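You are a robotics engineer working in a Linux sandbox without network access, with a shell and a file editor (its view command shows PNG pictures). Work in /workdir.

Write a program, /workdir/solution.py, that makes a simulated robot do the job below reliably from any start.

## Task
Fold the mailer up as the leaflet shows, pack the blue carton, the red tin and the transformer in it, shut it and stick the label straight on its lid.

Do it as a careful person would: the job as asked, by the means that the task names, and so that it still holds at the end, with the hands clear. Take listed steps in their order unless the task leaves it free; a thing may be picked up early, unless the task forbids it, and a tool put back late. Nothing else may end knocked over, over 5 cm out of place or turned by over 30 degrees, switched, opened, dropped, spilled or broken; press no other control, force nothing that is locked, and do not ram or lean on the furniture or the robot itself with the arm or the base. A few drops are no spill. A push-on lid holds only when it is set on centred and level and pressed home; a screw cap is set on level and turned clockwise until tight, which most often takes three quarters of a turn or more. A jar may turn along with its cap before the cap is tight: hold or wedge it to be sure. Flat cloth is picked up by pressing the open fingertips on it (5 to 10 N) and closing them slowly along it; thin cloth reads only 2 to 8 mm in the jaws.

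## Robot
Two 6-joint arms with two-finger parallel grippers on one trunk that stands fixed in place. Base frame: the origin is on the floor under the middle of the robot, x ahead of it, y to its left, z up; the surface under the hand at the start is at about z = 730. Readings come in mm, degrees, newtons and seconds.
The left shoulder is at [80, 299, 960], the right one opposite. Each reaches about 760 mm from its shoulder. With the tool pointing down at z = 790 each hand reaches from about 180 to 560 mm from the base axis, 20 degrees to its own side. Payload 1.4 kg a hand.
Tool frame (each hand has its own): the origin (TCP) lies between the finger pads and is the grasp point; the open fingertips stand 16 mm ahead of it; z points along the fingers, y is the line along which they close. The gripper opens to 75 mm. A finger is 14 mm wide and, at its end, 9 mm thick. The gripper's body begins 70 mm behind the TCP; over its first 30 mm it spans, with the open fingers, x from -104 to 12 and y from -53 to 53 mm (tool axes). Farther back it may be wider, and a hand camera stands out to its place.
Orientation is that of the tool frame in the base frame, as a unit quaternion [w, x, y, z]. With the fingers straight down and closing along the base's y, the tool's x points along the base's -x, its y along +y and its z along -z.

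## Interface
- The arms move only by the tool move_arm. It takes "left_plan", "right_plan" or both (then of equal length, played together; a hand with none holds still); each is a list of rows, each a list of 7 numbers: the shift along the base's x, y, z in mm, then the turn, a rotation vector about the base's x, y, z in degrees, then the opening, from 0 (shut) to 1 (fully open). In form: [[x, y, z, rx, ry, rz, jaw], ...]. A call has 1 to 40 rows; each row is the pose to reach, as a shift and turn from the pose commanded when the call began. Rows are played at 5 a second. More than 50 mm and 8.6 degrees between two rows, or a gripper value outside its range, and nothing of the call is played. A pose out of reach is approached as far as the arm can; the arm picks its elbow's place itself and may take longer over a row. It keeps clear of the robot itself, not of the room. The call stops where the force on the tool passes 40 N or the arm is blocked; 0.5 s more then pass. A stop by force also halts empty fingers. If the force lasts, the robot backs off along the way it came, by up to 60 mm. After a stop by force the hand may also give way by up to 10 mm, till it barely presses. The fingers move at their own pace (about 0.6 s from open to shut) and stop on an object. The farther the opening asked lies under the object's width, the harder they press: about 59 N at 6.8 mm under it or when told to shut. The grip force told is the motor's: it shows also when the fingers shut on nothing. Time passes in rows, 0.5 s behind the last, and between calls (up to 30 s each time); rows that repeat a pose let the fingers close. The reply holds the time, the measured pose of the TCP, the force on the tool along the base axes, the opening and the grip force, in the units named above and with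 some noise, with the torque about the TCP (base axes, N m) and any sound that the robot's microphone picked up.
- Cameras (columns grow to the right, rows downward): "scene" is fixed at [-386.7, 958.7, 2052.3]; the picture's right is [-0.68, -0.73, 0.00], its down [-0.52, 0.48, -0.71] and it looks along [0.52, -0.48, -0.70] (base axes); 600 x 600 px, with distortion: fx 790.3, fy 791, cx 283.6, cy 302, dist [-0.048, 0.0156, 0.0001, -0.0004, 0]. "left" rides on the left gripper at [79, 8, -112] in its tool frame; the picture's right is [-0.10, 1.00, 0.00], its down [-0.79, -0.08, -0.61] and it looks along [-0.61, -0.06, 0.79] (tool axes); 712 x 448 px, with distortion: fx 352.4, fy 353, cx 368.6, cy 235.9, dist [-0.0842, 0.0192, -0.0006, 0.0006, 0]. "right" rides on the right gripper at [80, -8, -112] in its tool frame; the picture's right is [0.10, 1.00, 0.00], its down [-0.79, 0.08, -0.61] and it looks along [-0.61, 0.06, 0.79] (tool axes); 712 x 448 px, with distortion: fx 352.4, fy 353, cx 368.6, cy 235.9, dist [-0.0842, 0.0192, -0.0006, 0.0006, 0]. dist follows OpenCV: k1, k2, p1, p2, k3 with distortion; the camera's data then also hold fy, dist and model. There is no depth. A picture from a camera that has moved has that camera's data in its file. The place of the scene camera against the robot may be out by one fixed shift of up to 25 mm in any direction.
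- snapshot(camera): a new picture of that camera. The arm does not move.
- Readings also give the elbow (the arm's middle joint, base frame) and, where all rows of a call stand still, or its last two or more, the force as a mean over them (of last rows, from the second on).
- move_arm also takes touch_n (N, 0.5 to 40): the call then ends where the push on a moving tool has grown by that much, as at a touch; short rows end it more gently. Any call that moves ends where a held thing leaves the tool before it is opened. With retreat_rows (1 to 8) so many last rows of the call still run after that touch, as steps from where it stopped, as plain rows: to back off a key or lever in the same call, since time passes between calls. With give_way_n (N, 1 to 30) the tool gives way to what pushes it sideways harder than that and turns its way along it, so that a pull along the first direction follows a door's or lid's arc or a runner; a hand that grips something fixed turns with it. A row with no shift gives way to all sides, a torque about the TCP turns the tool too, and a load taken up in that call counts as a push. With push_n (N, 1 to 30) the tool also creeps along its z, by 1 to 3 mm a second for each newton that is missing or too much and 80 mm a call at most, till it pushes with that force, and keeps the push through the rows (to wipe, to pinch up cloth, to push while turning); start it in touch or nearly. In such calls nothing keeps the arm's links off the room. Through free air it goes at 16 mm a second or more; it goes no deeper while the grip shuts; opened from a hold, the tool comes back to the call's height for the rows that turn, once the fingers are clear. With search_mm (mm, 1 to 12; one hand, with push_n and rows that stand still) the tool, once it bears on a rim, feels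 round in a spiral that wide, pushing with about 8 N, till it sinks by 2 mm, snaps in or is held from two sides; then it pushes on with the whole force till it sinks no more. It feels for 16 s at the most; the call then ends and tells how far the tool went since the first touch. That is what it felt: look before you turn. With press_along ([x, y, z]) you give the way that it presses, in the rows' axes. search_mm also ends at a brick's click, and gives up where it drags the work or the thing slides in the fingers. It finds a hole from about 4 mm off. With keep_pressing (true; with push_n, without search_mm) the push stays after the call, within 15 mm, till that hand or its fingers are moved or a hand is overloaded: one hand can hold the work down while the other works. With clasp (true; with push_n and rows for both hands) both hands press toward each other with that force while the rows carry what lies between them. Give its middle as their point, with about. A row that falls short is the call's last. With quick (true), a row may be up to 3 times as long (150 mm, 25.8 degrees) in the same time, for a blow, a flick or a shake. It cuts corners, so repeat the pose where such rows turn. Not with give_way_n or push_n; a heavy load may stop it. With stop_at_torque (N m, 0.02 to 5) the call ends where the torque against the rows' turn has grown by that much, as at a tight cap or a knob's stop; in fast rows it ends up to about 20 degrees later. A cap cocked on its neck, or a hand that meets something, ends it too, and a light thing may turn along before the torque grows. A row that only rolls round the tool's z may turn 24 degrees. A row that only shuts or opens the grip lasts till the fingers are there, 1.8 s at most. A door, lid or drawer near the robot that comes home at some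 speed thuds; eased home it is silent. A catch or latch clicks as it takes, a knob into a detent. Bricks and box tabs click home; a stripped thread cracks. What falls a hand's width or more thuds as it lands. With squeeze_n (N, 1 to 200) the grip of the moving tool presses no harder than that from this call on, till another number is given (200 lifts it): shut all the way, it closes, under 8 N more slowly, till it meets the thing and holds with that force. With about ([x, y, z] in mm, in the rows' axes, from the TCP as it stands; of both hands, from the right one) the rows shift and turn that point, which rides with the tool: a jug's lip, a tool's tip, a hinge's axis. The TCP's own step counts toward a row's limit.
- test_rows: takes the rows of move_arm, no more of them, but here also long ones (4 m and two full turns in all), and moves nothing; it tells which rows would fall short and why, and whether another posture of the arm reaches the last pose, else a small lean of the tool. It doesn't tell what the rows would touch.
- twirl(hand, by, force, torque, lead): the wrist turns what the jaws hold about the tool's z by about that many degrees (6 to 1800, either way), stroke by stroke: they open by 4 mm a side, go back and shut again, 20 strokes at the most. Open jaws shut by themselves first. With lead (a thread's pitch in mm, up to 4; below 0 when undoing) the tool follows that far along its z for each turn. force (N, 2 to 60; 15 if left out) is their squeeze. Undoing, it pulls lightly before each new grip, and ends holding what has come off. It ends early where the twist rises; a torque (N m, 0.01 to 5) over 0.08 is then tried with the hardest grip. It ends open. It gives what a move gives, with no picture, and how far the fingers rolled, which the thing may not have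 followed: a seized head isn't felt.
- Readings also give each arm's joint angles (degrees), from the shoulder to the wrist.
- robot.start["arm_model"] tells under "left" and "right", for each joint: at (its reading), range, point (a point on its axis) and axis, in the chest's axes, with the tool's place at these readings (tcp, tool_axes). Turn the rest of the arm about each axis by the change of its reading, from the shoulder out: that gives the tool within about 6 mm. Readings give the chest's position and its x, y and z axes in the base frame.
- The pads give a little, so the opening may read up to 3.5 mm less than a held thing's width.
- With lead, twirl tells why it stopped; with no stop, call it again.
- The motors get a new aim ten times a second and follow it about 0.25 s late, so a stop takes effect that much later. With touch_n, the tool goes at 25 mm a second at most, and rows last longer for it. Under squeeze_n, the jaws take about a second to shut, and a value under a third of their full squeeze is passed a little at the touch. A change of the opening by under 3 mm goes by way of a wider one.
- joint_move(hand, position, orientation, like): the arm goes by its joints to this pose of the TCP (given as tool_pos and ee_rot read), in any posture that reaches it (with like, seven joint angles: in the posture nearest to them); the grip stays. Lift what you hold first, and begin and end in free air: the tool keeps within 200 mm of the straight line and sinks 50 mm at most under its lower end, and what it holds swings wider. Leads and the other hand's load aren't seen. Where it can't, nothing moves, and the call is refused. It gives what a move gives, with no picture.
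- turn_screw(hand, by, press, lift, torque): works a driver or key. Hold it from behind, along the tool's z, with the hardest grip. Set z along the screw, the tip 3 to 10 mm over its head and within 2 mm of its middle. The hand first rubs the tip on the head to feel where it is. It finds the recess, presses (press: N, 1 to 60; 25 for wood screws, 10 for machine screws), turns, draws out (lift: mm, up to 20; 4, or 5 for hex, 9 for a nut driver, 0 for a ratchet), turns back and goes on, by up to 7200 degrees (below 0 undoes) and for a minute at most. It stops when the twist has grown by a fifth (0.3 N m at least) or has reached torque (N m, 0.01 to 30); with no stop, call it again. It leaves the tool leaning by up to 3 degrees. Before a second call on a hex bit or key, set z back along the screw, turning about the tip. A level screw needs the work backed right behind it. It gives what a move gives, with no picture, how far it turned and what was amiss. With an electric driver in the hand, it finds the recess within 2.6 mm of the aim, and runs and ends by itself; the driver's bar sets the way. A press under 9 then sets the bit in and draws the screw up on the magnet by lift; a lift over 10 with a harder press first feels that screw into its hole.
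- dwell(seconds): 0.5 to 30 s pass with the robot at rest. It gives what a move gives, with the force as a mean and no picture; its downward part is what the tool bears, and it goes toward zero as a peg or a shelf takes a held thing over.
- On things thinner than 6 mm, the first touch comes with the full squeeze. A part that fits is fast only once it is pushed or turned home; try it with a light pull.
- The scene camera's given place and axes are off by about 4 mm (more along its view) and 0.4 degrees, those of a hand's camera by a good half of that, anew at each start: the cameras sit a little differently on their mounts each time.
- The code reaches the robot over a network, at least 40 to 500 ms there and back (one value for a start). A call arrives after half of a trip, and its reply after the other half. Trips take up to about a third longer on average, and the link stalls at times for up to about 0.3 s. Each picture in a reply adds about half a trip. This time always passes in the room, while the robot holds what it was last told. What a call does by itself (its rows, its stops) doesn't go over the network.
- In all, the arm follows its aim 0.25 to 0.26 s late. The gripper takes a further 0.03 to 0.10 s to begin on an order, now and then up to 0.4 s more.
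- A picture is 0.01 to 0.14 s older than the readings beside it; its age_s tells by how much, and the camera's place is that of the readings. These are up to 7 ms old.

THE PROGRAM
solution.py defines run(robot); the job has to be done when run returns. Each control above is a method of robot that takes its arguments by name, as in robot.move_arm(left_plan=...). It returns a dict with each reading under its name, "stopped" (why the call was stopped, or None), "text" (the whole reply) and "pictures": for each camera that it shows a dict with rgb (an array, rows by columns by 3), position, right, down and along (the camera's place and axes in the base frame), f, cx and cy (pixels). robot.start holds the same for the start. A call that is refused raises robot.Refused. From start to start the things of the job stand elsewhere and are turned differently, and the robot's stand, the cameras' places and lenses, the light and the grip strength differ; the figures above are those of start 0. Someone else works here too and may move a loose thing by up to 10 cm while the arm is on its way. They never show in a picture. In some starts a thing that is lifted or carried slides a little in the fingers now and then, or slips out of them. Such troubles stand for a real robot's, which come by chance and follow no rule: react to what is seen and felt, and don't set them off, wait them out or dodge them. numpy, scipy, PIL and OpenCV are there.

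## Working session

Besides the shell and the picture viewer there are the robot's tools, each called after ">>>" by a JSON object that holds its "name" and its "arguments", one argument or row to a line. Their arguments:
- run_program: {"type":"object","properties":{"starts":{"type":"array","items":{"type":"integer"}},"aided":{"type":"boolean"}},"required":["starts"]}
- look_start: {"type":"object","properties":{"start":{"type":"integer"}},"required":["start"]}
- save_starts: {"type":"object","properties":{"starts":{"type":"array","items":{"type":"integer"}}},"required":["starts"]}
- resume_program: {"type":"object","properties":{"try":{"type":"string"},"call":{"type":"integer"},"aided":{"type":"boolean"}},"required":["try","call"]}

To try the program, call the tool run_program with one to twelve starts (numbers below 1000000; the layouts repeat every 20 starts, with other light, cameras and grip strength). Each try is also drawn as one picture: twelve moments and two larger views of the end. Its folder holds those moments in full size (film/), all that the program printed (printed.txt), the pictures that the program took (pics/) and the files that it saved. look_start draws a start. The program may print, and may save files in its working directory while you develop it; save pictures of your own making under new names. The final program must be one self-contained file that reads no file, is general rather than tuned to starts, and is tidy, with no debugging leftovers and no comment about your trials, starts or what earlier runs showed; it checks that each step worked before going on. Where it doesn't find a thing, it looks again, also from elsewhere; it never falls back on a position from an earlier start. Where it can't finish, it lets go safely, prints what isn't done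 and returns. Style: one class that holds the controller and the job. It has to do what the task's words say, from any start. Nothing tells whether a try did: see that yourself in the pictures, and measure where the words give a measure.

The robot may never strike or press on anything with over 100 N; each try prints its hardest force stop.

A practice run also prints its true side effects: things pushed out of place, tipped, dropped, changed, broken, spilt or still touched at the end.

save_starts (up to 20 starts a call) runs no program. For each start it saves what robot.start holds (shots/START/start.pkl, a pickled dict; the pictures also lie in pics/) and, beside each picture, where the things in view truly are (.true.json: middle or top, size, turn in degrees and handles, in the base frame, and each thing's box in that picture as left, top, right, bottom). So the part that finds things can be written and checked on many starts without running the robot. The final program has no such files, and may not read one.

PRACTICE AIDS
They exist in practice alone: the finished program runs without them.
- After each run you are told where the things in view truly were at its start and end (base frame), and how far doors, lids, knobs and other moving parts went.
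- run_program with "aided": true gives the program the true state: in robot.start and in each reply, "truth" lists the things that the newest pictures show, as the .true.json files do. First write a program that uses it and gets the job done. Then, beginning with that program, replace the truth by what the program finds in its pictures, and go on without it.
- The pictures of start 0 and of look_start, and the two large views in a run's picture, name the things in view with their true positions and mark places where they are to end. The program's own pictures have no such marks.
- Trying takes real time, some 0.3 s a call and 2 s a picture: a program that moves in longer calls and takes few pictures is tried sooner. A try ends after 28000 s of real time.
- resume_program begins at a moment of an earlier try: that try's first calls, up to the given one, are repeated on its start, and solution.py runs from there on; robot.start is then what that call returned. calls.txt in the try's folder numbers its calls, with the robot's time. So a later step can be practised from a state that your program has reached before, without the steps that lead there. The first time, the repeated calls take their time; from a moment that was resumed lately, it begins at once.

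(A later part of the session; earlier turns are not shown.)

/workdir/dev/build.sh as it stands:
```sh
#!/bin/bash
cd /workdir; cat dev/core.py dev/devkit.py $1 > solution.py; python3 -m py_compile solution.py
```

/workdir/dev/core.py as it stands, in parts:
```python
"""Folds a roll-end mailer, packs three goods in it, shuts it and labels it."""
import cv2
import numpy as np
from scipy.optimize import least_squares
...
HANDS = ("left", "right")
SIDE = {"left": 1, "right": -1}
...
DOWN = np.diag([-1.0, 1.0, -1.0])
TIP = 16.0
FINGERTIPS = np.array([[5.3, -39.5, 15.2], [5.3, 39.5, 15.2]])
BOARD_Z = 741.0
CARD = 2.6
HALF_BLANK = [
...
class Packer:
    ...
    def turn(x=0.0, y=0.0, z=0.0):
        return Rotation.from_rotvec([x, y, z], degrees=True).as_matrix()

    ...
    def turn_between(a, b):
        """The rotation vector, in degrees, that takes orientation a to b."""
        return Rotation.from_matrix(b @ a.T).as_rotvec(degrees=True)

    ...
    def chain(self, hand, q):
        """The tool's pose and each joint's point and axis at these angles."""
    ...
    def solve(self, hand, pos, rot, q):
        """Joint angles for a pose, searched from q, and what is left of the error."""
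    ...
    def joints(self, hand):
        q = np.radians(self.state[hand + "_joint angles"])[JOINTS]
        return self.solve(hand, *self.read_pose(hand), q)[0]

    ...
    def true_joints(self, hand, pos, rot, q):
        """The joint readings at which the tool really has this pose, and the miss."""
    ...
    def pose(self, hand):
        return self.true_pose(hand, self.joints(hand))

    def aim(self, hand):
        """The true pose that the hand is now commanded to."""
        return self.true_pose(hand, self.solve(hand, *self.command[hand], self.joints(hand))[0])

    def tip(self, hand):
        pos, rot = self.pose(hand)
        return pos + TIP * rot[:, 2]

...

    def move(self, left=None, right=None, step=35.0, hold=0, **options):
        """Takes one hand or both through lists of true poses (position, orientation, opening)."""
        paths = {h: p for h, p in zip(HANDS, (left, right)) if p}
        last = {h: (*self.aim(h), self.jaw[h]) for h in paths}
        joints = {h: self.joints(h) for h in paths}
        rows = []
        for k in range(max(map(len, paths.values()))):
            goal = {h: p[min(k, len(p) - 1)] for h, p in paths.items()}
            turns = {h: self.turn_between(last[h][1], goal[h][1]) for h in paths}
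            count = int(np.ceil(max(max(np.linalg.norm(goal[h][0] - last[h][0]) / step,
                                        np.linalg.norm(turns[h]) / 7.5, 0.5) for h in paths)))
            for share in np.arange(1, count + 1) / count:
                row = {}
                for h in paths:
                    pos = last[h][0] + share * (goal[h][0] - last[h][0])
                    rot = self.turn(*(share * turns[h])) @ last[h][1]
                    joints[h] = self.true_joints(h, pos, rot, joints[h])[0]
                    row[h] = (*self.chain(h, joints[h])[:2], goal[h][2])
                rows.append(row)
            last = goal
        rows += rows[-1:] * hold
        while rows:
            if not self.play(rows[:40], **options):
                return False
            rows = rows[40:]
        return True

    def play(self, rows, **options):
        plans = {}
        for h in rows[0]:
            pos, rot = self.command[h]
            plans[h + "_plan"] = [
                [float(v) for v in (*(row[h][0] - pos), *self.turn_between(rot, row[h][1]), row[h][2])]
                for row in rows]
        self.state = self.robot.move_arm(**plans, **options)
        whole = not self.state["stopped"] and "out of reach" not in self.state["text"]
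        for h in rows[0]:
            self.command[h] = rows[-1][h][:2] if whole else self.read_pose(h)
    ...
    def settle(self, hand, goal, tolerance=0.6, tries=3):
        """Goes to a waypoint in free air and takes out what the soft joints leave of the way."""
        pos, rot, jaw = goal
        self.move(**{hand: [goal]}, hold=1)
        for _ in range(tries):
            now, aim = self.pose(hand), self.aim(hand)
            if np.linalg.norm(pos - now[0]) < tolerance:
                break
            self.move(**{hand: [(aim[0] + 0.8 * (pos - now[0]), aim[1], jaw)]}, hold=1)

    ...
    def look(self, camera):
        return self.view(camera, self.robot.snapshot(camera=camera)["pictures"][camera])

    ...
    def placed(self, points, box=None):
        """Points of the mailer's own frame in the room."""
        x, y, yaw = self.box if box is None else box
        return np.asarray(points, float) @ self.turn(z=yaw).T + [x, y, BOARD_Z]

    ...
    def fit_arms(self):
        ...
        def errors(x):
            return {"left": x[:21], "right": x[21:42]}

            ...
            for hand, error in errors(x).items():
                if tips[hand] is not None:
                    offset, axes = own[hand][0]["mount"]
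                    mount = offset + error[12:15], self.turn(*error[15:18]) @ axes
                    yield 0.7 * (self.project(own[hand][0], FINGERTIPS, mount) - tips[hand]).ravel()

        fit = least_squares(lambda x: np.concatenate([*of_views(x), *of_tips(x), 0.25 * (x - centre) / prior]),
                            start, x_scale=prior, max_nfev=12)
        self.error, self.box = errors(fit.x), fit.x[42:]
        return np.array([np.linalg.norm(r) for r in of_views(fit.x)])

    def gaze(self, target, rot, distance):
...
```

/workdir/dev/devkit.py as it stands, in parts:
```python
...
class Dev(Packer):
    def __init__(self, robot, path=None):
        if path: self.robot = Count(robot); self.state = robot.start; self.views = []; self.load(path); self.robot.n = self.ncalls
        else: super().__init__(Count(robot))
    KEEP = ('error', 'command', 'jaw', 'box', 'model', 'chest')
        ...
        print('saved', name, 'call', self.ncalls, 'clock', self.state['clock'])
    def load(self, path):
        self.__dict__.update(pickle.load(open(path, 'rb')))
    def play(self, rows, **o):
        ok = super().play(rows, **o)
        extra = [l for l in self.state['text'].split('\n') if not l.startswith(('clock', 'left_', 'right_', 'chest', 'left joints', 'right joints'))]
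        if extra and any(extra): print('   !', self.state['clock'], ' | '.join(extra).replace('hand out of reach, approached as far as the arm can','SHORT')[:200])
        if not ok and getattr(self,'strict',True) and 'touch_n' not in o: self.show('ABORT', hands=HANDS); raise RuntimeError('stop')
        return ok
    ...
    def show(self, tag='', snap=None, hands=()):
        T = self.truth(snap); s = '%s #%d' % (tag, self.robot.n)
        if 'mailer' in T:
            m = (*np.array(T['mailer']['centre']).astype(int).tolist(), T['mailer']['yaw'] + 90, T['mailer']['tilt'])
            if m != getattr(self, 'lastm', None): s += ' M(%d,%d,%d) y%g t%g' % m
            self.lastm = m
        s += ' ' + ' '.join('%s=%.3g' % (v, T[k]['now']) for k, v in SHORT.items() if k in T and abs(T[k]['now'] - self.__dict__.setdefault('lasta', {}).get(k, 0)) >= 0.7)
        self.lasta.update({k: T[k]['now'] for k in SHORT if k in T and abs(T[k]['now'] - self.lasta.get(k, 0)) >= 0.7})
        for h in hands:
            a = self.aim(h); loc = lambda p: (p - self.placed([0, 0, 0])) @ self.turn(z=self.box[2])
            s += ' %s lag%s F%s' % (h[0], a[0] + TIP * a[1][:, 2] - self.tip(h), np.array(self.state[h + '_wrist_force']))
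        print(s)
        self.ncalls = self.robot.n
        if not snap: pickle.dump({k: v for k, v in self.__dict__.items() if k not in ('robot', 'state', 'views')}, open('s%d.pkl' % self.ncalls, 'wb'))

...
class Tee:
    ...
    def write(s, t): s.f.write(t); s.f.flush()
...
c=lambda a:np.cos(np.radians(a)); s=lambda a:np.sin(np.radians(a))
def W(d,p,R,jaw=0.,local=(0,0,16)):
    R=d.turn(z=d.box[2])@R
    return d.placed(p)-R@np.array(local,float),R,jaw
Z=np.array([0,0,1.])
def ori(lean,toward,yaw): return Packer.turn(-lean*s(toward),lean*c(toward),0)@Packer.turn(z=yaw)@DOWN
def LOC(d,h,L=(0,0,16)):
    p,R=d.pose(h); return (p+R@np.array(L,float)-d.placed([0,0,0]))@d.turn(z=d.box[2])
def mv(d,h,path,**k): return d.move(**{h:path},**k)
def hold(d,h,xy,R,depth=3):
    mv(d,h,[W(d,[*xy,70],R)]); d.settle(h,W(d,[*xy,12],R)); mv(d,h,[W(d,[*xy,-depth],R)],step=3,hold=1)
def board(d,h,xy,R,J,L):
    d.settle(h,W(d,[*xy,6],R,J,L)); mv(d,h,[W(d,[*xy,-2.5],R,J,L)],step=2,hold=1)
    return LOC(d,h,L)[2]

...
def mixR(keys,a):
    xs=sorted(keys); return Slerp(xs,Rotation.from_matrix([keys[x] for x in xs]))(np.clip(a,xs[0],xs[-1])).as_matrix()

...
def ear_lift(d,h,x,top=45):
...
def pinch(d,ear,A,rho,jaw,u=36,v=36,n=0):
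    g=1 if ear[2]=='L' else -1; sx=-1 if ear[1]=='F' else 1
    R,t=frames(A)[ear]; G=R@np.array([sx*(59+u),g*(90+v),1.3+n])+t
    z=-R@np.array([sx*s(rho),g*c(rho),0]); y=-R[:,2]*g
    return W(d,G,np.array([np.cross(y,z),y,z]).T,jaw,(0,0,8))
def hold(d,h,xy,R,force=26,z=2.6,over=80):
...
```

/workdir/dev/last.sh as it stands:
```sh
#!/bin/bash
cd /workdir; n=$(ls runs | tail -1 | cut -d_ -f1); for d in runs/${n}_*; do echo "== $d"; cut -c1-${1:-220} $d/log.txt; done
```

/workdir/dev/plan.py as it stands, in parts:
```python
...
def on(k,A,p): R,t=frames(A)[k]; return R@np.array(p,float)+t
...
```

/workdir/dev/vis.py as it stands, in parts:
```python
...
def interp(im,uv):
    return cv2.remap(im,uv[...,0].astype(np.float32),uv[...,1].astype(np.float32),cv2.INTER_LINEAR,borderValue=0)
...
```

```bash
cd /workdir; cat >> dev/devkit.py <<'E'
def lag(d,h):
    return d.aim(h)[0]-d.pose(h)[0]
def track(d,h,fn,angles,chunk=3,cap=18,tag='',gain=1.,**k):
    off=np.zeros(3)
    for i in range(0,len(angles),chunk):
        part=angles[i:i+chunk]
        mv(d,h,[(p+off,R,J) for p,R,J in map(fn,part)],**k); d.show('%s %d'%(tag,part[-1]),hands=[h])
        off=gain*lag(d,h); off*=min(1,cap/np.linalg.norm(off))
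def nudge(d,h,v):
    p,R=d.aim(h); mv(d,h,[(p+d.turn(z=d.box[2])@np.array(v,float),R,d.jaw[h])])
def ear_pinch(d,h,e,rho,angles):
    w=e[1]; g=SIDE[h]; sx=-1 if w=='F' else 1
    ear_lift(d,h,80*sx,54)
    A={e:50}; J=36/75; r0=rho(0)
    R=d.turn(z=-d.box[2])@pinch(d,e,A,r0,J)[1]; L=(0,18*g,16)
    x=sx*(95-8*s(r0))
    P=lambda y,z: W(d,[x,g*y,z],R,J,L)
    mv(d,h,[P(156,50)]); d.settle(h,P(154,11),tries=1)
    mv(d,h,[P(139,11),P(132,14),pinch(d,e,A,r0,J,n=15),pinch(d,e,A,r0,.2,n=5)],step=6); d.show('lifted')
    mv(d,h,[pinch(d,e,A,r0,0)],hold=4,squeeze_n=18); d.show('pinched w%.1f g%.0f'%(d.state[h+'_width'],d.state[h+'_grasp_force']),hands=[h])
    track(d,h,lambda a:pinch(d,e,{w:a,e:50},rho(a),0),angles,tag=w)
    d.state=d.robot.dwell(seconds=2); d.show('dwelt w%.1f g%.0f'%(d.state[h+'_width'],d.state[h+'_grasp_force']),hands=HANDS)
    a=angles[-1]*.5
    mv(d,h,[pinch(d,e,{w:a+8,e:50},rho(a),0),pinch(d,e,{w:a,e:45},rho(a),.3),pinch(d,e,{w:a,e:45},rho(a),.4,u=36+40*s(rho(a)),v=76)],step=10); d.show('away',hands=HANDS)
E
cat > dev/e13.py <<'E'
def main(robot):
    d = Dev(robot,'/workdir/runs/012_start9/cal.pkl')
    h='right'
    hold(d,'left',(12,20),ori(30,85,0)); d.look('left'); d.show('held',hands=['left'])
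    ear_pinch(d,h,'eFR',lambda a:np.interp(a,[0,30,60],[-20,-5,20]),range(5,46,5))
    K={10:ori(25,270,90),140:ori(25,260,90)}
    def Q(a,ahead=0):
        J=np.interp(a,[60,110],[1,.3])
        return W(d,on('F',{'F':a},(-59-np.interp(a,[70,100],[58.5,50]),-45,0))+[ahead,0,-np.interp(a,[0,60,85],[2,4,0])],mixR(K,a),J,(0,37.5*J,12))
    mv(d,h,[W(d,[-100,-80,100],ori(20,270,45),1),W(d,[-121,-45,60],K[10],1,(0,37.5,12))]); d.settle(h,Q(12,-5),tries=1); d.look(h); d.show('behind',hands=[h])
    nudge(d,'left',(-8,0,0))
    mv(d,h,[Q(12,10)],step=4); d.show('preload',hands=HANDS)
    for a1 in range(27,150,15):
        mv(d,h,[Q(a,np.interp(a,[60,140],[12,6])) for a in range(a1-10,a1+1,5)]); d.show('F %d'%a1,hands=HANDS)
    d.state=d.robot.dwell(seconds=5); d.show('held',hands=HANDS); d.look('scene');d.look(h)
    for a1 in (125,110,95,80,65):
        mv(d,h,[Q(a) for a in np.arange(a1+10,a1-1,-5)]); d.show('F %d'%a1,hands=[h])
    mv(d,h,[W(d,[-85,-80,120],ori(20,270,45),.3)]); d.show('end',snap='scene'); d.show('end')
E
dev/build.sh dev/e13.py
```

```text
(no output)
```

>>> {"name": "resume_program", "arguments": {
  "try": "012_start9",
  "call": 41,
  "aided": true
}}

```text
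start 9: the program ran to its end; ended at 136 s after 51 calls; force stops 0; side effects: spares box is still touched; picture: runs/031_start9/film.png
truly, at the start (base frame, mm): mailer middle [324.0, 65.0, 742.0], turned -90.0 degrees; blue carton middle [545.0, 303.0, 752.0], turned 91.0 degrees; mailer inside top [328.0, 65.0, 744.0], turned -90.0 degrees; red tin middle [370.0, 329.0, 751.0], turned -144.0 degrees; transformer middle [545.0, 369.0, 752.0], turned 177.0 degrees; label middle [492.0, -210.0, 816.0], turned -90.0 degrees; mailer right front ear middle [237.0, -51.0, 742.0], turned to -0.0 degrees (shut 90.0, open 0.0); mailer right outer wall middle [324.0, -58.0, 742.0], turned to 0.0 degrees (shut 90.0, open 0.0); mailer right wall top middle [324.0, -90.0, 742.0], turned to -0.0 degrees (shut 90.0, open 0.0); mailer right inner wall middle [324.0, -122.0, 742.0], turned to -0.0 degrees (shut 90.0, open 0.0); mailer left inner wall middle [324.0, 252.0, 742.0], turned to -0.0 degrees (shut 90.0, open 0.0); mailer front wall middle [236.0, 65.0, 742.0], turned to 0.0 degrees (shut 90.0, open 0.0); mailer left wall top middle [324.0, 220.0, 742.0], turned to -0.0 degrees (shut 90.0, open 0.0); mailer right back ear middle [411.0, -51.0, 742.0], turned to 0.0 degrees (shut 90.0, open 0.0); mailer left outer wall middle [324.0, 187.0, 742.0], turned to 0.0 degrees (shut 90.0, open 0.0); packing board middle [394.0, 65.0, 735.0], turned -90.0 degrees
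truly, at the end (base frame, mm): mailer middle [326.0, 60.0, 742.0], turned -89.0 degrees; blue carton middle [545.0, 302.0, 752.0], turned 91.0 degrees; mailer inside top [330.0, 60.0, 744.0], turned -89.0 degrees; red tin middle [370.0, 329.0, 751.0], turned -144.0 degrees; transformer middle [545.0, 368.0, 752.0], turned 177.0 degrees; label middle [492.0, -210.0, 816.0], turned -90.0 degrees; packing board middle [394.0, 65.0, 735.0], turned -90.0 degrees; mailer back wall middle [414.0, 62.0, 742.0], turned to 0.0 degrees (shut 90.0, open 0.0); mailer front wall middle [239.0, 58.0, 748.0], turned to 10.7 degrees (shut 90.0, open 0.0); mailer left outer wall middle [323.0, 182.0, 743.0], turned to 0.9 degrees (shut 90.0, open 0.0); mailer right front ear middle [244.0, -55.0, 759.0], turned to 26.9 degrees (shut 90.0, open 0.0); mailer left back ear middle [410.0, 178.0, 743.0], turned to 0.9 degrees (shut 90.0, open 0.0); mailer left front ear middle [237.0, 174.0, 748.0], turned to 0.0 degrees (shut 90.0, open 0.0); mailer left wall top middle [322.0, 214.0, 743.0], turned to -0.0 degrees (shut 90.0, open 0.0); mailer right outer wall middle [329.0, -63.0, 743.0], turned to 0.0 degrees (shut 90.0, open 0.0); mailer right back ear middle [415.0, -54.0, 742.0], turned to 0.0 degrees (shut 90.0, open 0.0)
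truly, parts that move: mailer right front ear turns from 90 (shut) to 0 (open) degrees: -0 at the start, -0 to 54.2 on the way, 26.9 at the end; mailer right outer wall turns from 90 (shut) to 0 (open) degrees: 0 at the start, 0 to 0 on the way, 0 at the end; mailer right wall top turns from 90 (shut) to 0 (open) degrees: -0 at the start, -0.2 to -0 on the way, -0.2 at the end; mailer right inner wall turns from 90 (shut) to 0 (open) degrees: -0 at the start, -0 to 0.2 on the way, 0.2 at the end; mailer left inner wall turns from 90 (shut) to 0 (open) degrees: -0 at the start, -0 to -0 on the way, -0 at the end; mailer front wall turns from 90 (shut) to 0 (open) degrees: 0 at the start, 0 to 27.6 on the way, 10.7 at the end; mailer left wall top turns from 90 (shut) to 0 (open) degrees: -0 at the start, -0 to -0 on the way, -0 at the end; mailer right back ear turns from 90 (shut) to 0 (open) degrees: 0 at the start, 0 to 0 on the way, 0 at the end
```

```bash
cd /workdir; dev/last.sh
```

```text
== runs/031_start9
hold depth 14.0 f 18.6 f0 1.0
held #48 M(324,65,742) y0 t0  l lag[ 1.6  0.4 -9.5] F[ 0.6  8.5 18.6]
z0=0.6 push [ -80.3 -144.1    1.2] #55 M(324,64,742) y0 t0 
ear up #56 eFR=46.8
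released #57 eFR=18.9
lifted #61 eFR=50.1
pinched w2.4 g19 #62  r lag[0.7 0.6 1.5] F[1.  0.9 0.5]
F 15 #63 M(324,63,742) y0 t0 F=7 eFR=50.9 r lag[2.9 3.6 5.5] F[-5.2  1.4 -1.5]
F 30 #64 M(326,61,743) y1 t1 F=15 eFR=52.9 r lag[5.7 8.7 9.8] F[-6.4 -1.8 -3.8]
F 45 #65 M(327,61,744) y2 t1 F=26.9 eFR=54.2 eBL=0.9 oL=1 r lag[ 9.4 12.  10.4] F[-7.2 -3.6 -3.6]
dwelt w4.2 g17 #66 M(326,61,744) y1 t1 F=27.6 l lag[ -0.3   3.9 -10.3] F[ 1.5  5.2 15.2] r lag[ 9.2 11.9 10.2] F[-5.6 -3.7 -3.9]
away #67 M(326,61,742) y1 t0 F=12.4 eFR=26.9 l lag[-0.1  4.1 -9.6] F[ 0.9  5.1 14.7] r lag[ 0.3 -0.9  0.5] F[ 0.  -0.1 -1.7]
behind #71  r lag[-0.7  1.5 -2. ] F[-0.5 -1.3  1.3]
preload #73 F=13.4 l lag[-7.   5.1 -9.2] F[ 5.3  8.1 18. ] r lag[ 4.6 -0.9 -1. ] F[-4.  -1.3  0.1]
F 27 #74 F=18.8 l lag[-7.   5.2 -9.2] F[ 4.2  8.1 17.2] r lag[9.1 0.8 2.7] F[-3.6 -0.1 -1.9]
F 42 #75 M(326,60,742) y1 t0 F=10.7 l lag[-7.   5.4 -9.2] F[ 3.6  7.6 18. ] r lag[5.8 1.3 2.6] F[ 0.3 -0.2 -1.2]
F 57 #76  l lag[-6.9  5.4 -9.2] F[ 4.1  7.7 16.8] r lag[ 1.7 -0.4  0.7] F[-0.3  0.5 -1.9]
F 72 #77  l lag[-6.9  5.5 -9.2] F[ 4.9  8.1 16.9] r lag[ 0.8 -0.6  0.3] F[ 1.2  0.6 -2.3]
F 87 #78  l lag[-6.9  5.5 -9.3] F[ 3.3  7.6 17.3] r lag[ 1.1 -0.5 -0.6] F[-2.1 -1.5  0.2]
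F 102 #79  l lag[-6.9  5.6 -9.3] F[ 4.5  6.5 16.8] r lag[ 1.9  0.1 -0.4] F[-1.4 -1.8  0.8]
F 117 #80  l lag[-6.8  5.7 -9.3] F[ 4.   8.3 17.3] r lag[ 0.8 -1.  -1.1] F[-2.2 -1.7  0.9]
F 132 #81  l lag[-6.8  5.7 -9.3] F[ 3.5  8.6 17.6] r lag[ 1.4  0.4 -0.9] F[-2.1 -2.2  0. ]
F 147 #82  l lag[-6.7  5.7 -9.7] F[ 2.8  8.4 16. ] r lag[ 0.8 -0.7 -0.4] F[-1.  -0.2  1.2]
held #83  l lag[-6.6  5.9 -9.7] F[ 2.4  6.7 16.2] r lag[ 0.8 -0.7 -0.2] F[ 0.  -0.6  0.8]
F 125 #86  r lag[ 0.2 -1.5  1.6] F[ 1.6  1.8 -0.9]
F 110 #87  r lag[-1.3 -1.1  1.3] F[ 0.4  0.5 -1.9]
F 95 #88  r lag[-0.9 -1.4  0.9] F[ 1.6  2.2 -1.3]
F 80 #89  r lag[-1.2  0.2  0.6] F[ 3.3  1.7 -0.7]
F 65 #90  r lag[-1.7  1.   0.7] F[0.9 0.2 0.6]
end #92 
end #92 
real 96 s
```

```bash
cd /workdir; cat >> dev/devkit.py <<'E'
def hold(d,h,xy,R,force=28,z=2.6,over=80,side=(0,0)):
    L=min(((x,y,16) for x in(-6,7) for y in(-7.5,7.5)),key=lambda p:(R@p)[2])
    P=lambda z:W(d,[*xy,z],R,0,L)
    mv(d,h,[P(over),P(z+20),P(z+12),P(z+6)],hold=1)
    mv(d,h,[P(z-4)],step=3,hold=1); press(d,h,force,side)
def press(d,h,force=28,side=(0,0)):
    for _ in range(5):
        miss=np.array([-side[0],-side[1],force])-d.state[h+'_wrist_force']
        if abs(miss[2])<3.5 and np.abs(miss[:2]).max()<2.5: break
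        p,R=d.aim(h); mv(d,h,[(p-np.clip(miss/[.8,.8,4],-8,8)*[1,1,1].__mul__(1),R,0)],step=3,hold=1)
        print('  press lag',lag(d,h),d.state[h+'_wrist_force'])
E
python3 - <<'E'
s=open('/workdir/dev/e13.py').read()
s=s.replace("nudge(d,'left',(-8,0,0))","press(d,'left',28,(-5,0))").replace("Q(12,10)],step=4","Q(12,22)],step=5").replace("[60,140],[12,6]","[90,140],[24,12]").replace("range(5,46,5)","range(5,61,5)").replace("np.interp(a,[0,60,85],[2,4,0])","np.interp(a,[0,60,85,100,140],[2,4,0,0,6])")
open('/workdir/dev/e13.py','w').write(s)
E
dev/build.sh dev/e13.py
```

```text
(no output)
```

>>> {"name": "resume_program", "arguments": {
  "try": "012_start9",
  "call": 41,
  "aided": true
}}

```text
start 9: the program ran to its end; ended at 145 s after 56 calls; force stops 0; side effects: spares box is still touched; picture: runs/032_start9/film.png
truly, at the start (base frame, mm): mailer middle [324.0, 65.0, 742.0], turned -90.0 degrees; blue carton middle [545.0, 303.0, 752.0], turned 91.0 degrees; mailer inside top [328.0, 65.0, 744.0], turned -90.0 degrees; red tin middle [370.0, 329.0, 751.0], turned -144.0 degrees; transformer middle [545.0, 369.0, 752.0], turned 177.0 degrees; label middle [492.0, -210.0, 816.0], turned -90.0 degrees; mailer right front ear middle [237.0, -51.0, 742.0], turned to -0.0 degrees (shut 90.0, open 0.0); mailer right outer wall middle [324.0, -58.0, 742.0], turned to 0.0 degrees (shut 90.0, open 0.0); mailer right wall top middle [324.0, -90.0, 742.0], turned to -0.0 degrees (shut 90.0, open 0.0); mailer right inner wall middle [324.0, -122.0, 742.0], turned to -0.0 degrees (shut 90.0, open 0.0); mailer left inner wall middle [324.0, 252.0, 742.0], turned to -0.0 degrees (shut 90.0, open 0.0); mailer front wall middle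 [236.0, 65.0, 742.0], turned to 0.0 degrees (shut 90.0, open 0.0); mailer left wall top middle [324.0, 220.0, 742.0], turned to -0.0 degrees (shut 90.0, open 0.0); mailer right back ear middle [411.0, -51.0, 742.0], turned to 0.0 degrees (shut 90.0, open 0.0); mailer left outer wall middle [324.0, 187.0, 742.0], turned to 0.0 degrees (shut 90.0, open 0.0); packing board middle [394.0, 65.0, 735.0], turned -90.0 degrees
truly, at the end (base frame, mm): mailer middle [327.0, 63.0, 742.0], turned -88.0 degrees; blue carton middle [545.0, 303.0, 752.0], turned 91.0 degrees; mailer inside top [331.0, 63.0, 744.0], turned -88.0 degrees; red tin middle [370.0, 329.0, 751.0], turned -144.0 degrees; transformer middle [545.0, 369.0, 752.0], turned 177.0 degrees; label middle [492.0, -210.0, 816.0], turned -90.0 degrees; packing board middle [394.0, 65.0, 735.0], turned -90.0 degrees; mailer front wall middle [252.0, 60.0, 766.0], turned to 55.5 degrees (shut 90.0, open 0.0); mailer back wall middle [415.0, 65.0, 742.0], turned to 0.0 degrees (shut 90.0, open 0.0); mailer left outer wall middle [324.0, 185.0, 743.0], turned to 0.8 degrees (shut 90.0, open 0.0); mailer right front ear middle [265.0, -53.0, 772.0], turned to 25.9 degrees (shut 90.0, open 0.0); mailer left front ear middle [249.0, 176.0, 765.0], turned to 0.0 degrees (shut 90.0, open 0.0); mailer left back ear middle [411.0, 181.0, 743.0], turned to 1.2 degrees (shut 90.0, open 0.0); mailer left wall top middle [323.0, 217.0, 743.0], turned to -0.0 degrees (shut 90.0, open 0.0); mailer right outer wall middle [331.0, -60.0, 742.0], turned to 0.0 degrees (shut 90.0, open 0.0); mailer left inner wall middle [322.0, 249.0, 744.0], turned to -0.0 degrees (shut 90.0, open 0.0)
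truly, parts that move: mailer right front ear turns from 90 (shut) to 0 (open) degrees: -0 at the start, -0 to 55.3 on the way, 25.9 at the end; mailer right outer wall turns from 90 (shut) to 0 (open) degrees: 0 at the start, -0.6 to 0.1 on the way, 0 at the end; mailer right wall top turns from 90 (shut) to 0 (open) degrees: -0 at the start, -0.3 to 1.1 on the way, 1 at the end; mailer right inner wall turns from 90 (shut) to 0 (open) degrees: -0 at the start, -0 to 0.3 on the way, 0.3 at the end; mailer left inner wall turns from 90 (shut) to 0 (open) degrees: -0 at the start, -0 to -0 on the way, -0 at the end; mailer front wall turns from 90 (shut) to 0 (open) degrees: 0 at the start, 0 to 96.2 on the way, 55.5 at the end; mailer left wall top turns from 90 (shut) to 0 (open) degrees: -0 at the start, -0 to -0 on the way, -0 at the end; mailer right back ear turns from 90 (shut) to 0 (open) degrees: 0 at the start, 0 to 0 on the way, 0 at the end
```

```bash
cd /workdir; dev/last.sh
```

```text
== runs/032_start9
  press lag [ 0.7  3.  -6.7] [1.0, 3.4, 12.3]
  press lag [  1.4   6.3 -10.3] [1.2, 2.5, 12.4]
  press lag [  2.7   8.9 -13.1] [0.4, 3.6, 17.5]
  press lag [  2.9  12.4 -15.5] [0.9, 1.9, 15.5]
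  press lag [  3.9  14.6 -17.7] [-1.2, 1.0, 16.0]
held #49 M(324,65,742) y0 t0  l lag[  4.4  16.  -18.7] F[-1.2  1.  16. ]
z0=0.6 push [ -80.4 -143.4    1.1] #55 
ear up #56 eFR=46.8
released #57 eFR=19
lifted #61 eFR=49.9
pinched w2.4 g19 #62 eFR=50.7 r lag[0.5 0.4 0.9] F[-1.5 -0.6  0.7]
F 15 #63 M(325,64,742) y0 t0 F=7.6 r lag[2.1 2.8 4.8] F[-4.8  1.6 -2.3]
F 30 #64 M(327,63,743) y2 t0 F=16 eFR=51.9 r lag[ 3.9  7.  10. ] F[-3.3  0.3 -5.2]
F 45 #65 F=28.4 eFR=53.8 eBL=0.7 oL=0.7 r lag[ 6.5  9.6 11.1] F[-1.4 -1.4 -6.4]
F 60 #66 M(327,63,744) y2 t1 F=36.9 eFR=55.3 r lag[11.3 11.   7.2] F[-9.2 -2.7 -3.7]
dwelt w5.0 g21 #67 oL=1.4 l lag[  2.2  17.9 -20.3] F[ 1.3  2.9 18.6] r lag[10.8 11.   7. ] F[-5.1 -2.2 -4.4]
away #68 M(327,63,742) y1 t0 F=18 eFR=28 l lag[  2.7  17.6 -19.4] F[ 0.2  1.7 16.5] r lag[-0.1 -1.  -0.6] F[ 0.8  0.6 -2.2]
behind #72  r lag[-0.8  0.8 -1.9] F[ 0.4 -0.4  1.2]
  press lag [ -2.5  18.3 -20.2] [2.0, 1.9, 20.0]
  press lag [ -4.2  19.8 -21.3] [3.7, 2.0, 21.0]
  press lag [ -4.9  21.8 -22.1] [4.1, 3.6, 22.2]
  press lag [ -6.   25.3 -24. ] [3.0, -1.2, 20.7]
  press lag [ -7.8  24.5 -25.2] [4.8, 3.6, 23.4]
preload #78  l lag[ -7.8  26.7 -26.7] F[ 4.2  3.8 23.4] r lag[21.8  2.8 -2.8] F[-9.2 -2.9 11.6]
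F 27 #79 F=25.5 l lag[ -7.7  26.7 -26.8] F[ 4.1  3.5 23. ] r lag[17.3  2.6  2.2] F[-6.3 -0.5 -1.3]
F 42 #80 F=38.5 l lag[ -7.7  26.8 -26.8] F[ 3.9  4.1 22.3] r lag[18.7  2.3  3.3] F[-4.5  1.4 -2.8]
F 57 #81 F=53 l lag[ -7.7  26.8 -26.8] F[ 3.2  2.8 23.4] r lag[20.   2.2  2.8] F[-3.4  2.5 -0.7]
F 72 #82 F=70.3 l lag[ -7.7  26.8 -26.8] F[ 3.9  3.6 22.5] r lag[18.1  2.   2.4] F[-5.8 -1.6 -0.4]
F 87 #83 F=87.3 l lag[ -7.7  26.8 -26.8] F[ 3.1  2.4 22.3] r lag[16.9  2.   0.9] F[-6.1 -3.   2. ]
F 102 #84 F=94.8 l lag[ -7.7  26.9 -26.8] F[ 3.2  3.1 22.7] r lag[20.3  1.8  1. ] F[-2.5  1.8  3.7]
F 117 #85  l lag[ -7.7  26.9 -26.8] F[ 3.   2.9 22.8] r lag[28.5  2.2  0.7] F[-9.7 -1.8  5.1]
F 132 #86  l lag[ -7.8  26.9 -26.8] F[ 3.   2.7 21.8] r lag[36.2  2.2  0.6] F[-10.9  -2.2   7.8]
F 147 #87 M(327,63,743) y1 t0 F=96.2 tR=1 l lag[ -7.9  27.  -26.7] F[ 3.6  3.1 23.5] r lag[42.8  3.2  0.4] F[-14.1  -1.3  11.2]
held #88 M(327,63,743) y2 t0 eFR=26 l lag[ -8.2  27.1 -26.8] F[ 4.1  2.6 23.4] r lag[42.2  3.5  0.4] F[-12.1  -1.6   9.2]
F 125 #91 M(327,63,742) y2 t0 F=93.5 r lag[19.1  5.4  5.5] F[-2.3  2.1 -4. ]
F 110 #92 F=89 r lag[11.2  5.1  4.7] F[-0.9  1.6 -2.2]
F 95 #93 F=82.8 r lag[5.5 3.3 3.8] F[-0.4  0.2 -2.1]
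F 80 #94 F=72.5 r lag[2.7 1.8 2.1] F[ 1.1  1.4 -1.6]
F 65 #95 F=59.2 r lag[0.3 1.3 0.4] F[-0.9 -1.8 -0.1]
end #97 F=55.5
end #97 
real 109 s
```

```bash
cd /workdir; cat >> dev/devkit.py <<'E'
def logk(d,h):
    q=d.joints(h); qc=d.solve(h,*d.command[h],q)[0]; p,r,pts,ax=d.chain(h,q)
    f=np.array(d.state[h+'_wrist_force']); m=np.array(d.state[h+'_moment'])
    tau=np.cross(ax,(p-pts)/1000)@f+ax@m
    open('k.txt','a').write(' '.join('%.5f'%v for v in np.r_[h=='left',qc-q,tau])+'\n')
_play=Dev.play
def play2(self,rows,**o):
    ok=_play(self,rows,**o)
    if ok:
        for h in rows[0]: logk(self,h)
    return ok
Dev.play=play2
E
cat > dev/e14.py <<'E'
def main(robot):
    d = Dev(robot,'/workdir/runs/012_start9/cal.pkl')
    h='right'
    hold(d,'left',(12,20),ori(25,85,0),side=(-4,-4)); d.look('left'); d.show('held',hands=['left'])
    for back,side in ((3,0),(3,20)):
        R=d.turn(y=-back)@ori(side,270,90); L=(7 if side else 0,37.5,16)
        P=lambda x,z:W(d,[x,-45,z],R,1,L)
        mv(d,h,[P(-110,100),P(-121,40)]); z0=board(d,h,(-121,-45),R,1,L); d.show('z0 %.1f'%z0,hands=[h])
        mv(d,h,[P(-121,z0-1),P(-97,z0+1.5)],step=4,hold=1); d.show('push %s'%LOC(d,h,L),hands=[h]); d.look(h)
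        for a in (6,12,20,30):
            mv(d,h,[P(-59-58.5*c(a)+21,z0+58.5*s(a)+2)],step=3); d.show('%d %s'%(a,LOC(d,h,L)),hands=[h])
        if d.lasta.get('F',0)>15: break
        mv(d,h,[P(-110,40)])
    else: return
    K={30:R,60:ori(25,270,90),140:ori(25,260,90)}
    def Q(a,ahead=0):
        J=np.interp(a,[60,110],[1,.3])
        return W(d,on('F',{'F':a},(-59-np.interp(a,[70,100],[58.5,50]),-45,0))+[ahead,0,-np.interp(a,[0,60,85,100,140],[2,4,0,0,6])],mixR(K,a),J,(0,37.5*J,12))
    for a1 in range(45,150,15):
        mv(d,h,[Q(a,np.interp(a,[90,140],[20,12])) for a in range(a1-10,a1+1,5)]); d.show('F %d'%a1,hands=HANDS)
    d.state=d.robot.dwell(seconds=5); d.show('held',hands=HANDS); d.look('scene');d.look(h)
    for a1 in (125,110,95,80,65):
        mv(d,h,[Q(a) for a in np.arange(a1+10,a1-1,-5)]); d.show('F %d'%a1,hands=[h])
    mv(d,h,[W(d,[-85,-80,120],ori(20,270,45),.3)]); d.show('end',snap='scene'); d.show('end')
E
dev/build.sh dev/e14.py
```

```text
(no output)
```

>>> {"name": "resume_program", "arguments": {
  "try": "012_start9",
  "call": 41,
  "aided": true
}}

```text
start 9: the program ran to its end; ended at 83 s after 17 calls; force stops 0; side effects: spares box is still touched; picture: runs/033_start9/film.png
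truly, at the start (base frame, mm): mailer middle [324.0, 65.0, 742.0], turned -90.0 degrees; blue carton middle [545.0, 303.0, 752.0], turned 91.0 degrees; mailer inside top [328.0, 65.0, 744.0], turned -90.0 degrees; red tin middle [370.0, 329.0, 751.0], turned -144.0 degrees; transformer middle [545.0, 369.0, 752.0], turned 177.0 degrees; label middle [492.0, -210.0, 816.0], turned -90.0 degrees; mailer right front ear middle [237.0, -51.0, 742.0], turned to -0.0 degrees (shut 90.0, open 0.0); mailer right outer wall middle [324.0, -58.0, 742.0], turned to 0.0 degrees (shut 90.0, open 0.0); mailer right wall top middle [324.0, -90.0, 742.0], turned to -0.0 degrees (shut 90.0, open 0.0); mailer right inner wall middle [324.0, -122.0, 742.0], turned to -0.0 degrees (shut 90.0, open 0.0); mailer left inner wall middle [324.0, 252.0, 742.0], turned to -0.0 degrees (shut 90.0, open 0.0); mailer front wall middle [236.0, 65.0, 742.0], turned to 0.0 degrees (shut 90.0, open 0.0); mailer left wall top middle [324.0, 220.0, 742.0], turned to -0.0 degrees (shut 90.0, open 0.0); mailer right back ear middle [411.0, -51.0, 742.0], turned to 0.0 degrees (shut 90.0, open 0.0); mailer left outer wall middle [324.0, 187.0, 742.0], turned to 0.0 degrees (shut 90.0, open 0.0); packing board middle [394.0, 65.0, 735.0], turned -90.0 degrees
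truly, at the end (base frame, mm): mailer middle [324.0, 64.0, 742.0], turned -90.0 degrees; blue carton middle [545.0, 303.0, 752.0], turned 91.0 degrees; mailer inside top [328.0, 64.0, 744.0], turned -90.0 degrees; red tin middle [370.0, 329.0, 751.0], turned -144.0 degrees; transformer middle [545.0, 369.0, 752.0], turned 177.0 degrees; label middle [492.0, -210.0, 816.0], turned -90.0 degrees; mailer front wall middle [236.0, 64.0, 743.0], turned to 0.4 degrees (shut 90.0, open 0.0); packing board middle [394.0, 65.0, 735.0], turned -90.0 degrees; mailer right front ear middle [237.0, -52.0, 743.0], turned to 0.0 degrees (shut 90.0, open 0.0); mailer back wall middle [412.0, 64.0, 742.0], turned to 0.0 degrees (shut 90.0, open 0.0); mailer left outer wall middle [324.0, 187.0, 742.0], turned to 0.0 degrees (shut 90.0, open 0.0); mailer right outer wall middle [324.0, -58.0, 742.0], turned to 0.0 degrees (shut 90.0, open 0.0); mailer left back ear middle [410.0, 180.0, 742.0], turned to 0.0 degrees (shut 90.0, open 0.0); mailer right wall top middle [324.0, -91.0, 742.0], turned to -0.0 degrees (shut 90.0, open 0.0); mailer left front ear middle [237.0, 180.0, 743.0], turned to 0.0 degrees (shut 90.0, open 0.0); mailer left wall top middle [324.0, 219.0, 743.0], turned to -0.0 degrees (shut 90.0, open 0.0)
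truly, parts that move: mailer right front ear turns from 90 (shut) to 0 (open) degrees: -0 at the start, -0 to -0 on the way, 0 at the end; mailer right outer wall turns from 90 (shut) to 0 (open) degrees: 0 at the start, 0 to 0 on the way, 0 at the end; mailer right wall top turns from 90 (shut) to 0 (open) degrees: -0 at the start, -0 to -0 on the way, -0 at the end; mailer right inner wall turns from 90 (shut) to 0 (open) degrees: -0 at the start, -0 to -0 on the way, -0 at the end; mailer left inner wall turns from 90 (shut) to 0 (open) degrees: -0 at the start, -0 to -0 on the way, -0 at the end; mailer front wall turns from 90 (shut) to 0 (open) degrees: 0 at the start, 0 to 6.1 on the way, 0.4 at the end; mailer left wall top turns from 90 (shut) to 0 (open) degrees: -0 at the start, -0 to -0 on the way, -0 at the end; mailer right back ear turns from 90 (shut) to 0 (open) degrees: 0 at the start, 0 to 0 on the way, 0 at the end
```

```bash
cd /workdir; dev/last.sh; python3 - <<'E'
import numpy as np,glob
D=np.loadtxt(sorted(glob.glob('/workdir/runs/*/k.txt'))[-1])
for j in range(6):
    x,y=D[:,1+j],D[:,7+j]; k=np.polyfit(x,y,1); print(j,k.round(2),np.corrcoef(x,y)[0,1].round(2),np.degrees(np.ptp(x)).round(1))
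E
```

```text
== runs/033_start9
  press lag [-1.6 -2.3 -6.4] [4.4, 8.6, 20.2]
  press lag [-1.6  2.4 -8.3] [2.4, 5.2, 17.0]
  press lag [ -3.4   3.5 -10. ] [3.9, 6.7, 22.1]
  press lag [ -3.6   6.3 -11.2] [2.1, 7.4, 22.7]
  press lag [ -5.4   9.9 -11.9] [4.0, 6.0, 22.0]
held #49 M(324,65,742) y0 t0  l lag[ -5.6  11.  -12.5] F[ 4.  6. 22.]
z0 0.6 #52 M(324,64,742) y0 t0  r lag[ 0.8 -0.6 -2.9] F[-0.4 -1.1  6.3]
push [-113.3  -45.     5. ] #53 F=3.8 r lag[16.3  0.7 -0.4] F[-7.6 -1.4 -1.1]
6 [-113.1  -44.8    8. ] #55 F=6.1 r lag[16.9  0.6  3.3] F[-6.3 -1.1 -2.7]
12 [-98.4 -45.7  12.8] #56 F=0.4 r lag[3.2 1.  2.6] F[ 0.   1.4 -1.3]
20 [-98.4 -47.   20.1] #57  r lag[5.4 2.1 3.4] F[-0.9  0.  -2.4]
   ! 82.7 right SHORT: row 2 (row 2: the arm would meet the other arm; short by 5.0 mm and 0.0 degrees)
ABORT #58  l lag[ -5.6  11.7 -12.9] F[ 3.6  5.9 21.1] r lag[0. 0. 0.] F[-1.7  0.3 -2.5]
Traceback (most recent call last):
  File "solution.py", line 474, in run
    try: main(robot)
  File "solution.py", line 580, in main
    mv(d,h,[P(-59-58.5*c(a)+21,z0+58.5*s(a)+2)],step=3); d.show('%d %s'%(a,LOC(d,h,L)),hands=[h])
  File "solution.py", line 486, in mv
    def mv(d,h,path,**k): return d.move(**{h:path},**k)
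  File "solution.py", line 163, in move
    if not self.play(rows[:40], **options):
  File "solution.py", line 565, in play2
    ok=_play(self,rows,**o)
  File "solution.py", line 443, in play
    if not ok and getattr(self,'strict',True) and 'touch_n' not in o: self.show('ABORT', hands=HANDS); raise RuntimeError('stop')
RuntimeError: stop

real 30 s
0 [-2.8297e+02 -1.0000e-02] -0.97 1.0
1 [-302.08   -0.91] -0.93 1.7
2 [-3.3801e+02  3.0000e-01] -0.61 0.7
3 [-23.59  -0.09] -0.7 2.8
4 [-1.546e+01  1.000e-02] -0.97 3.6
5 [-8.3   0.03] -0.83 2.7
```

```bash
cd /workdir; python3 - <<'E'
s=open('dev/core.py').read()
a=s.index('    def move(self'); b=s.index('    def play(self')
s=s[:a]+'''    def move(self, left=None, right=None, step=35.0, hold=0, **options):
        """Takes one hand or both through lists of waypoints."""
        paths = {h: p for h, p in zip(HANDS, (left, right)) if p}
        last = {h: self.goal[h] or Waypoint(*self.aim(h), self.jaw[h]) for h in paths}
        joints = {h: self.joints(h) for h in paths}
        rows = []
        for k in range(max(map(len, paths.values()))):
            goal = {h: Waypoint(*p[min(k, len(p) - 1)]) for h, p in paths.items()}
            turns = {h: self.turn_between(last[h].rot, goal[h].rot) for h in paths}
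            count = int(np.ceil(max(max(
                np.linalg.norm(goal[h].pos - last[h].pos) / step, np.linalg.norm(turns[h]) / 7,
                np.linalg.norm(np.subtract(goal[h].push, last[h].push)) / 4, 0.5) for h in paths)))
            for share in np.arange(1, count + 1) / count:
                row = {}
                for h in paths:
                    pos = last[h].pos + share * (goal[h].pos - last[h].pos)
                    rot = self.turn(*(share * turns[h])) @ last[h].rot
                    push = last[h].push + share * np.subtract(goal[h].push, last[h].push)
                    joints[h] = self.true_joints(h, pos, rot, joints[h])[0]
                    row[h] = (*self.chain(h, self.braced(h, joints[h], push))[:2], goal[h].jaw)
                rows.append(row)
            last = goal
        rows += rows[-1:] * hold
        self.goal.update(last)
        while rows:
            if not self.play(rows[:40], **options):
                self.goal = dict.fromkeys(HANDS)
                return False
            rows = rows[40:]
        return True

    def braced(self, hand, q, push):
        """The joint command under which the soft joints stay at q while the fingertips push."""
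        pos, rot, points, axes = self.chain(hand, q)
        return q + np.cross(axes, pos + TIP * rot[:, 2] - points) @ push / 1000 / STIFFNESS

'''+s[b:]
s=s.replace('import cv2\n','from collections import namedtuple\n\nimport cv2\n',1)
s=s.replace("TIP = 16.0\n","TIP = 16.0\nSTIFFNESS = np.array([290, 300, 320, 25, 15.5, 9])\nWaypoint = namedtuple(\"Waypoint\", \"pos rot jaw push\", defaults=[np.zeros(3)])\n")
s=s.replace("        self.views = []\n","        self.goal = dict.fromkeys(HANDS)\n        self.views = []\n",1)
s=s.replace("        pos, rot, jaw = goal\n","        pos, rot, jaw = goal[:3]\n")
s=s.replace("        self.error, self.box = errors(fit.x), fit.x[42:]\n","        self.error, self.box = errors(fit.x), fit.x[42:]\n        self.goal = dict.fromkeys(HANDS)\n")
open('dev/core.py','w').write(s)
s=open('dev/devkit.py').read()
s=s.replace("self.views = []; self.load(path)","self.views = []; self.goal = dict.fromkeys(HANDS); self.load(path)")
s=s.replace("def W(d,p,R,jaw=0.,local=(0,0,16)):\n    R=d.turn(z=d.box[2])@R\n    return d.placed(p)-R@np.array(local,float),R,jaw","def W(d,p,R,jaw=0.,local=(0,0,16),f=(0,0,0)):\n    R=d.turn(z=d.box[2])@R\n    return d.placed(p)-R@np.array(local,float),R,jaw,d.turn(z=d.box[2])@np.array(f,float)")
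s=s.replace("for p,R,J in map(fn,part)","for p,R,J,_ in map(fn,part)")
s+='''
def hold(d,h,xy,R,force=26,z=2.6,over=80,side=(0,0)):
    L=min(((x,y,16) for x in(-6,7) for y in(-7.5,7.5)),key=lambda p:(R@p)[2])
    P=lambda z,f=(0,0,0):W(d,[*xy,z],R,0,L,f)
    mv(d,h,[P(over),P(z+20),P(z+12),P(z+5),P(z+2),P(z-1),P(z-2,(0,0,-6)),P(z-2-force*.15,(*side,-force))],hold=1)
    print('  hold',LOC(d,h,L),d.state[h+'_wrist_force'])
def err(d,h):
    g=d.goal[h]; p,R=d.pose(h)
    return (g.pos+16*g.rot[:,2]-p-16*R[:,2])@d.turn(z=d.box[2]) if g else np.zeros(3)
'''
s=s.replace("a[0] + TIP * a[1][:, 2] - self.tip(h)","err(self,h)").replace("'%s lag%s","'%s err%s").replace("' %s lag%s F%s'","' %s err%s F%s'")
open('dev/devkit.py','w').write(s)
E
cat > dev/e14.py <<'E'
def main(robot):
    d = Dev(robot,'/workdir/runs/012_start9/cal.pkl')
    h='right'
    hold(d,'left',(15,15),ori(28,85,0),side=(-4,0)); d.look('left'); d.show('held',hands=['left'])
    y=-30
    for back,side,H in ((4,28,10),(4,28,13)):
        R=d.turn(y=-back)@ori(side,270,90); L=(7 if side else 0,37.5,16)
        P=lambda x,z,f=0,fz=0:W(d,[x,y,z],R,1,L,(f,0,fz))
        mv(d,h,[P(-110,100),P(-121,40)]); z0=board(d,h,(-121,y),R,1,L); d.show('z0 %.1f'%z0,hands=[h])
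        mv(d,h,[P(-121,z0-1),P(-116,z0-1,H)],step=4,hold=1); d.show('push %s'%LOC(d,h,L),hands=[h])
        mv(d,h,[P(-58-58.5*c(a),z0+58.5*s(a)-a/10,H) for a in (4,10,18,26)]); d.show('%s'%(LOC(d,h,L)),hands=[h])
        if d.lasta.get('F',0)>15: break
        mv(d,h,[P(-110,40)])
    else: return
    K={26:R,60:ori(30,270,90),140:ori(30,255,90)}
    def Q(a,k=1):
        J=np.interp(a,[60,110],[1,.3]); N=k*np.interp(a,[26,50,90,140],[H,7,6,8]); t=max(0,a-100)*1.3
        return W(d,on('F',{'F':a},(-59-np.interp(a,[70,100],[58.5,50]),y,0))+[1,0,-np.interp(a,[0,60,85,100],[2,4,0,0])],mixR(K,a),J,(0,37.5*J,13),(N*c(t),0,-N*s(t)))
    for a1 in range(45,150,15):
        mv(d,h,[Q(a) for a in range(a1-10,a1+1,5)]); d.show('F %d'%a1,hands=HANDS)
    d.state=d.robot.dwell(seconds=5); d.show('held',hands=HANDS); d.look('scene');d.look(h)
    mv(d,h,[Q(a,(a-80)/60) for a in (130,120,110,100,90,80)]); d.show('F',hands=[h])
    mv(d,h,[Q(70,0),W(d,[-85,-80,120],ori(20,270,45),.3)]); d.show('end',snap='scene'); d.show('end')
E
dev/build.sh dev/e14.py
```

```text
(no output)
```

>>> {"name": "resume_program", "arguments": {
  "try": "012_start9",
  "call": 41,
  "aided": true
}}

```text
start 9: the program ran to its end; ended at 63 s after 2 calls; force stops 0; side effects: spares box is still touched; picture: runs/034_start9/film.png
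truly, at the start (base frame, mm): mailer middle [324.0, 65.0, 742.0], turned -90.0 degrees; blue carton middle [545.0, 303.0, 752.0], turned 91.0 degrees; mailer inside top [328.0, 65.0, 744.0], turned -90.0 degrees; red tin middle [370.0, 329.0, 751.0], turned -144.0 degrees; transformer middle [545.0, 369.0, 752.0], turned 177.0 degrees; label middle [492.0, -210.0, 816.0], turned -90.0 degrees; mailer right front ear middle [237.0, -51.0, 742.0], turned to -0.0 degrees (shut 90.0, open 0.0); mailer right outer wall middle [324.0, -58.0, 742.0], turned to 0.0 degrees (shut 90.0, open 0.0); mailer right wall top middle [324.0, -90.0, 742.0], turned to -0.0 degrees (shut 90.0, open 0.0); mailer right inner wall middle [324.0, -122.0, 742.0], turned to -0.0 degrees (shut 90.0, open 0.0); mailer left inner wall middle [324.0, 252.0, 742.0], turned to -0.0 degrees (shut 90.0, open 0.0); mailer front wall middle [236.0, 65.0, 742.0], turned to 0.0 degrees (shut 90.0, open 0.0); mailer left wall top middle [324.0, 220.0, 742.0], turned to -0.0 degrees (shut 90.0, open 0.0); mailer right back ear middle [411.0, -51.0, 742.0], turned to 0.0 degrees (shut 90.0, open 0.0); mailer left outer wall middle [324.0, 187.0, 742.0], turned to 0.0 degrees (shut 90.0, open 0.0); packing board middle [394.0, 65.0, 735.0], turned -90.0 degrees
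truly, at the end (base frame, mm): mailer middle [324.0, 65.0, 742.0], turned -90.0 degrees; blue carton middle [545.0, 303.0, 752.0], turned 91.0 degrees; mailer inside top [328.0, 65.0, 744.0], turned -90.0 degrees; transformer middle [545.0, 369.0, 752.0], turned 177.0 degrees; label middle [492.0, -210.0, 816.0], turned -90.0 degrees; packing board middle [394.0, 65.0, 735.0], turned -90.0 degrees; mailer back wall middle [412.0, 65.0, 742.0], turned to 0.0 degrees (shut 90.0, open 0.0); mailer front wall middle [236.0, 65.0, 742.0], turned to 0.0 degrees (shut 90.0, open 0.0); mailer left outer wall middle [324.0, 187.0, 742.0], turned to 0.0 degrees (shut 90.0, open 0.0); mailer left back ear middle [411.0, 181.0, 742.0], turned to 0.0 degrees (shut 90.0, open 0.0); mailer left front ear middle [237.0, 181.0, 742.0], turned to 0.0 degrees (shut 90.0, open 0.0); mailer left wall top middle [324.0, 220.0, 742.0], turned to -0.0 degrees (shut 90.0, open 0.0); mailer right outer wall middle [324.0, -58.0, 742.0], turned to 0.0 degrees (shut 90.0, open 0.0); mailer right back ear middle [411.0, -51.0, 742.0], turned to 0.0 degrees (shut 90.0, open 0.0); mailer right front ear middle [237.0, -51.0, 742.0], turned to 0.0 degrees (shut 90.0, open 0.0); mailer lid middle [498.0, 65.0, 743.0], turned to -0.0 degrees (shut 90.0, open 0.0)
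truly, parts that move: mailer right front ear turns from 90 (shut) to 0 (open) degrees: -0 at the start, -0 to -0 on the way, 0 at the end; mailer right outer wall turns from 90 (shut) to 0 (open) degrees: 0 at the start, 0 to 0 on the way, 0 at the end; mailer right wall top turns from 90 (shut) to 0 (open) degrees: -0 at the start, -0 to -0 on the way, -0 at the end; mailer right inner wall turns from 90 (shut) to 0 (open) degrees: -0 at the start, -0 to -0 on the way, -0 at the end; mailer left inner wall turns from 90 (shut) to 0 (open) degrees: -0 at the start, -0 to -0 on the way, -0 at the end; mailer front wall turns from 90 (shut) to 0 (open) degrees: 0 at the start, 0 to 0 on the way, 0 at the end; mailer left wall top turns from 90 (shut) to 0 (open) degrees: -0 at the start, -0 to -0 on the way, -0 at the end; mailer right back ear turns from 90 (shut) to 0 (open) degrees: 0 at the start, 0 to 0 on the way, 0 at the end
```

```bash
cd /workdir; dev/last.sh
```

```text
== runs/034_start9
  hold [ 8.9 19.1 -5.8] [3.0, 3.3, 28.4]
held #43 M(324,65,742) y0 t0  l err[ 6.1 -4.1  2.5] F[ 3.   3.3 28.4]
Traceback (most recent call last):
  File "solution.py", line 489, in run
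    try: main(robot)
  File "solution.py", line 597, in main
    hold(d,'left',(15,15),ori(28,85,0),side=(-4,0)); d.look('left'); d.show('held',hands=['left'])
  File "solution.py", line 476, in show
    if not snap: pickle.dump({k: v for k, v in self.__dict__.items() if k not in ('robot', 'state', 'views')}, open('s%d.pkl' % self.ncalls, 'wb'))
_pickle.PicklingError: Can't pickle <class '<run_path>.Waypoint'>: import of module '<run_path>' failed

real 6 s
```

```bash
cd /workdir; python3 - <<'E'
s=open('dev/devkit.py').read()
s=s.replace("{k: v for k, v in self.__dict__.items() if k not in ('robot', 'state', 'views')}","self.dump()")
s=s.replace("    def load(self, path):\n        self.__dict__.update(pickle.load(open(path, 'rb')))","    def dump(self):\n        return {**{k: v for k, v in self.__dict__.items() if k not in ('robot', 'state', 'views')}, 'goal': {h: g and tuple(g) for h, g in self.goal.items()}}\n    def load(self, path):\n        self.__dict__.update(pickle.load(open(path, 'rb'))); self.goal = {h: g and Waypoint(*g) for h, g in self.goal.items()}")
open('dev/devkit.py','w').write(s)
E
dev/build.sh dev/e14.py
```

```text
(no output)
```

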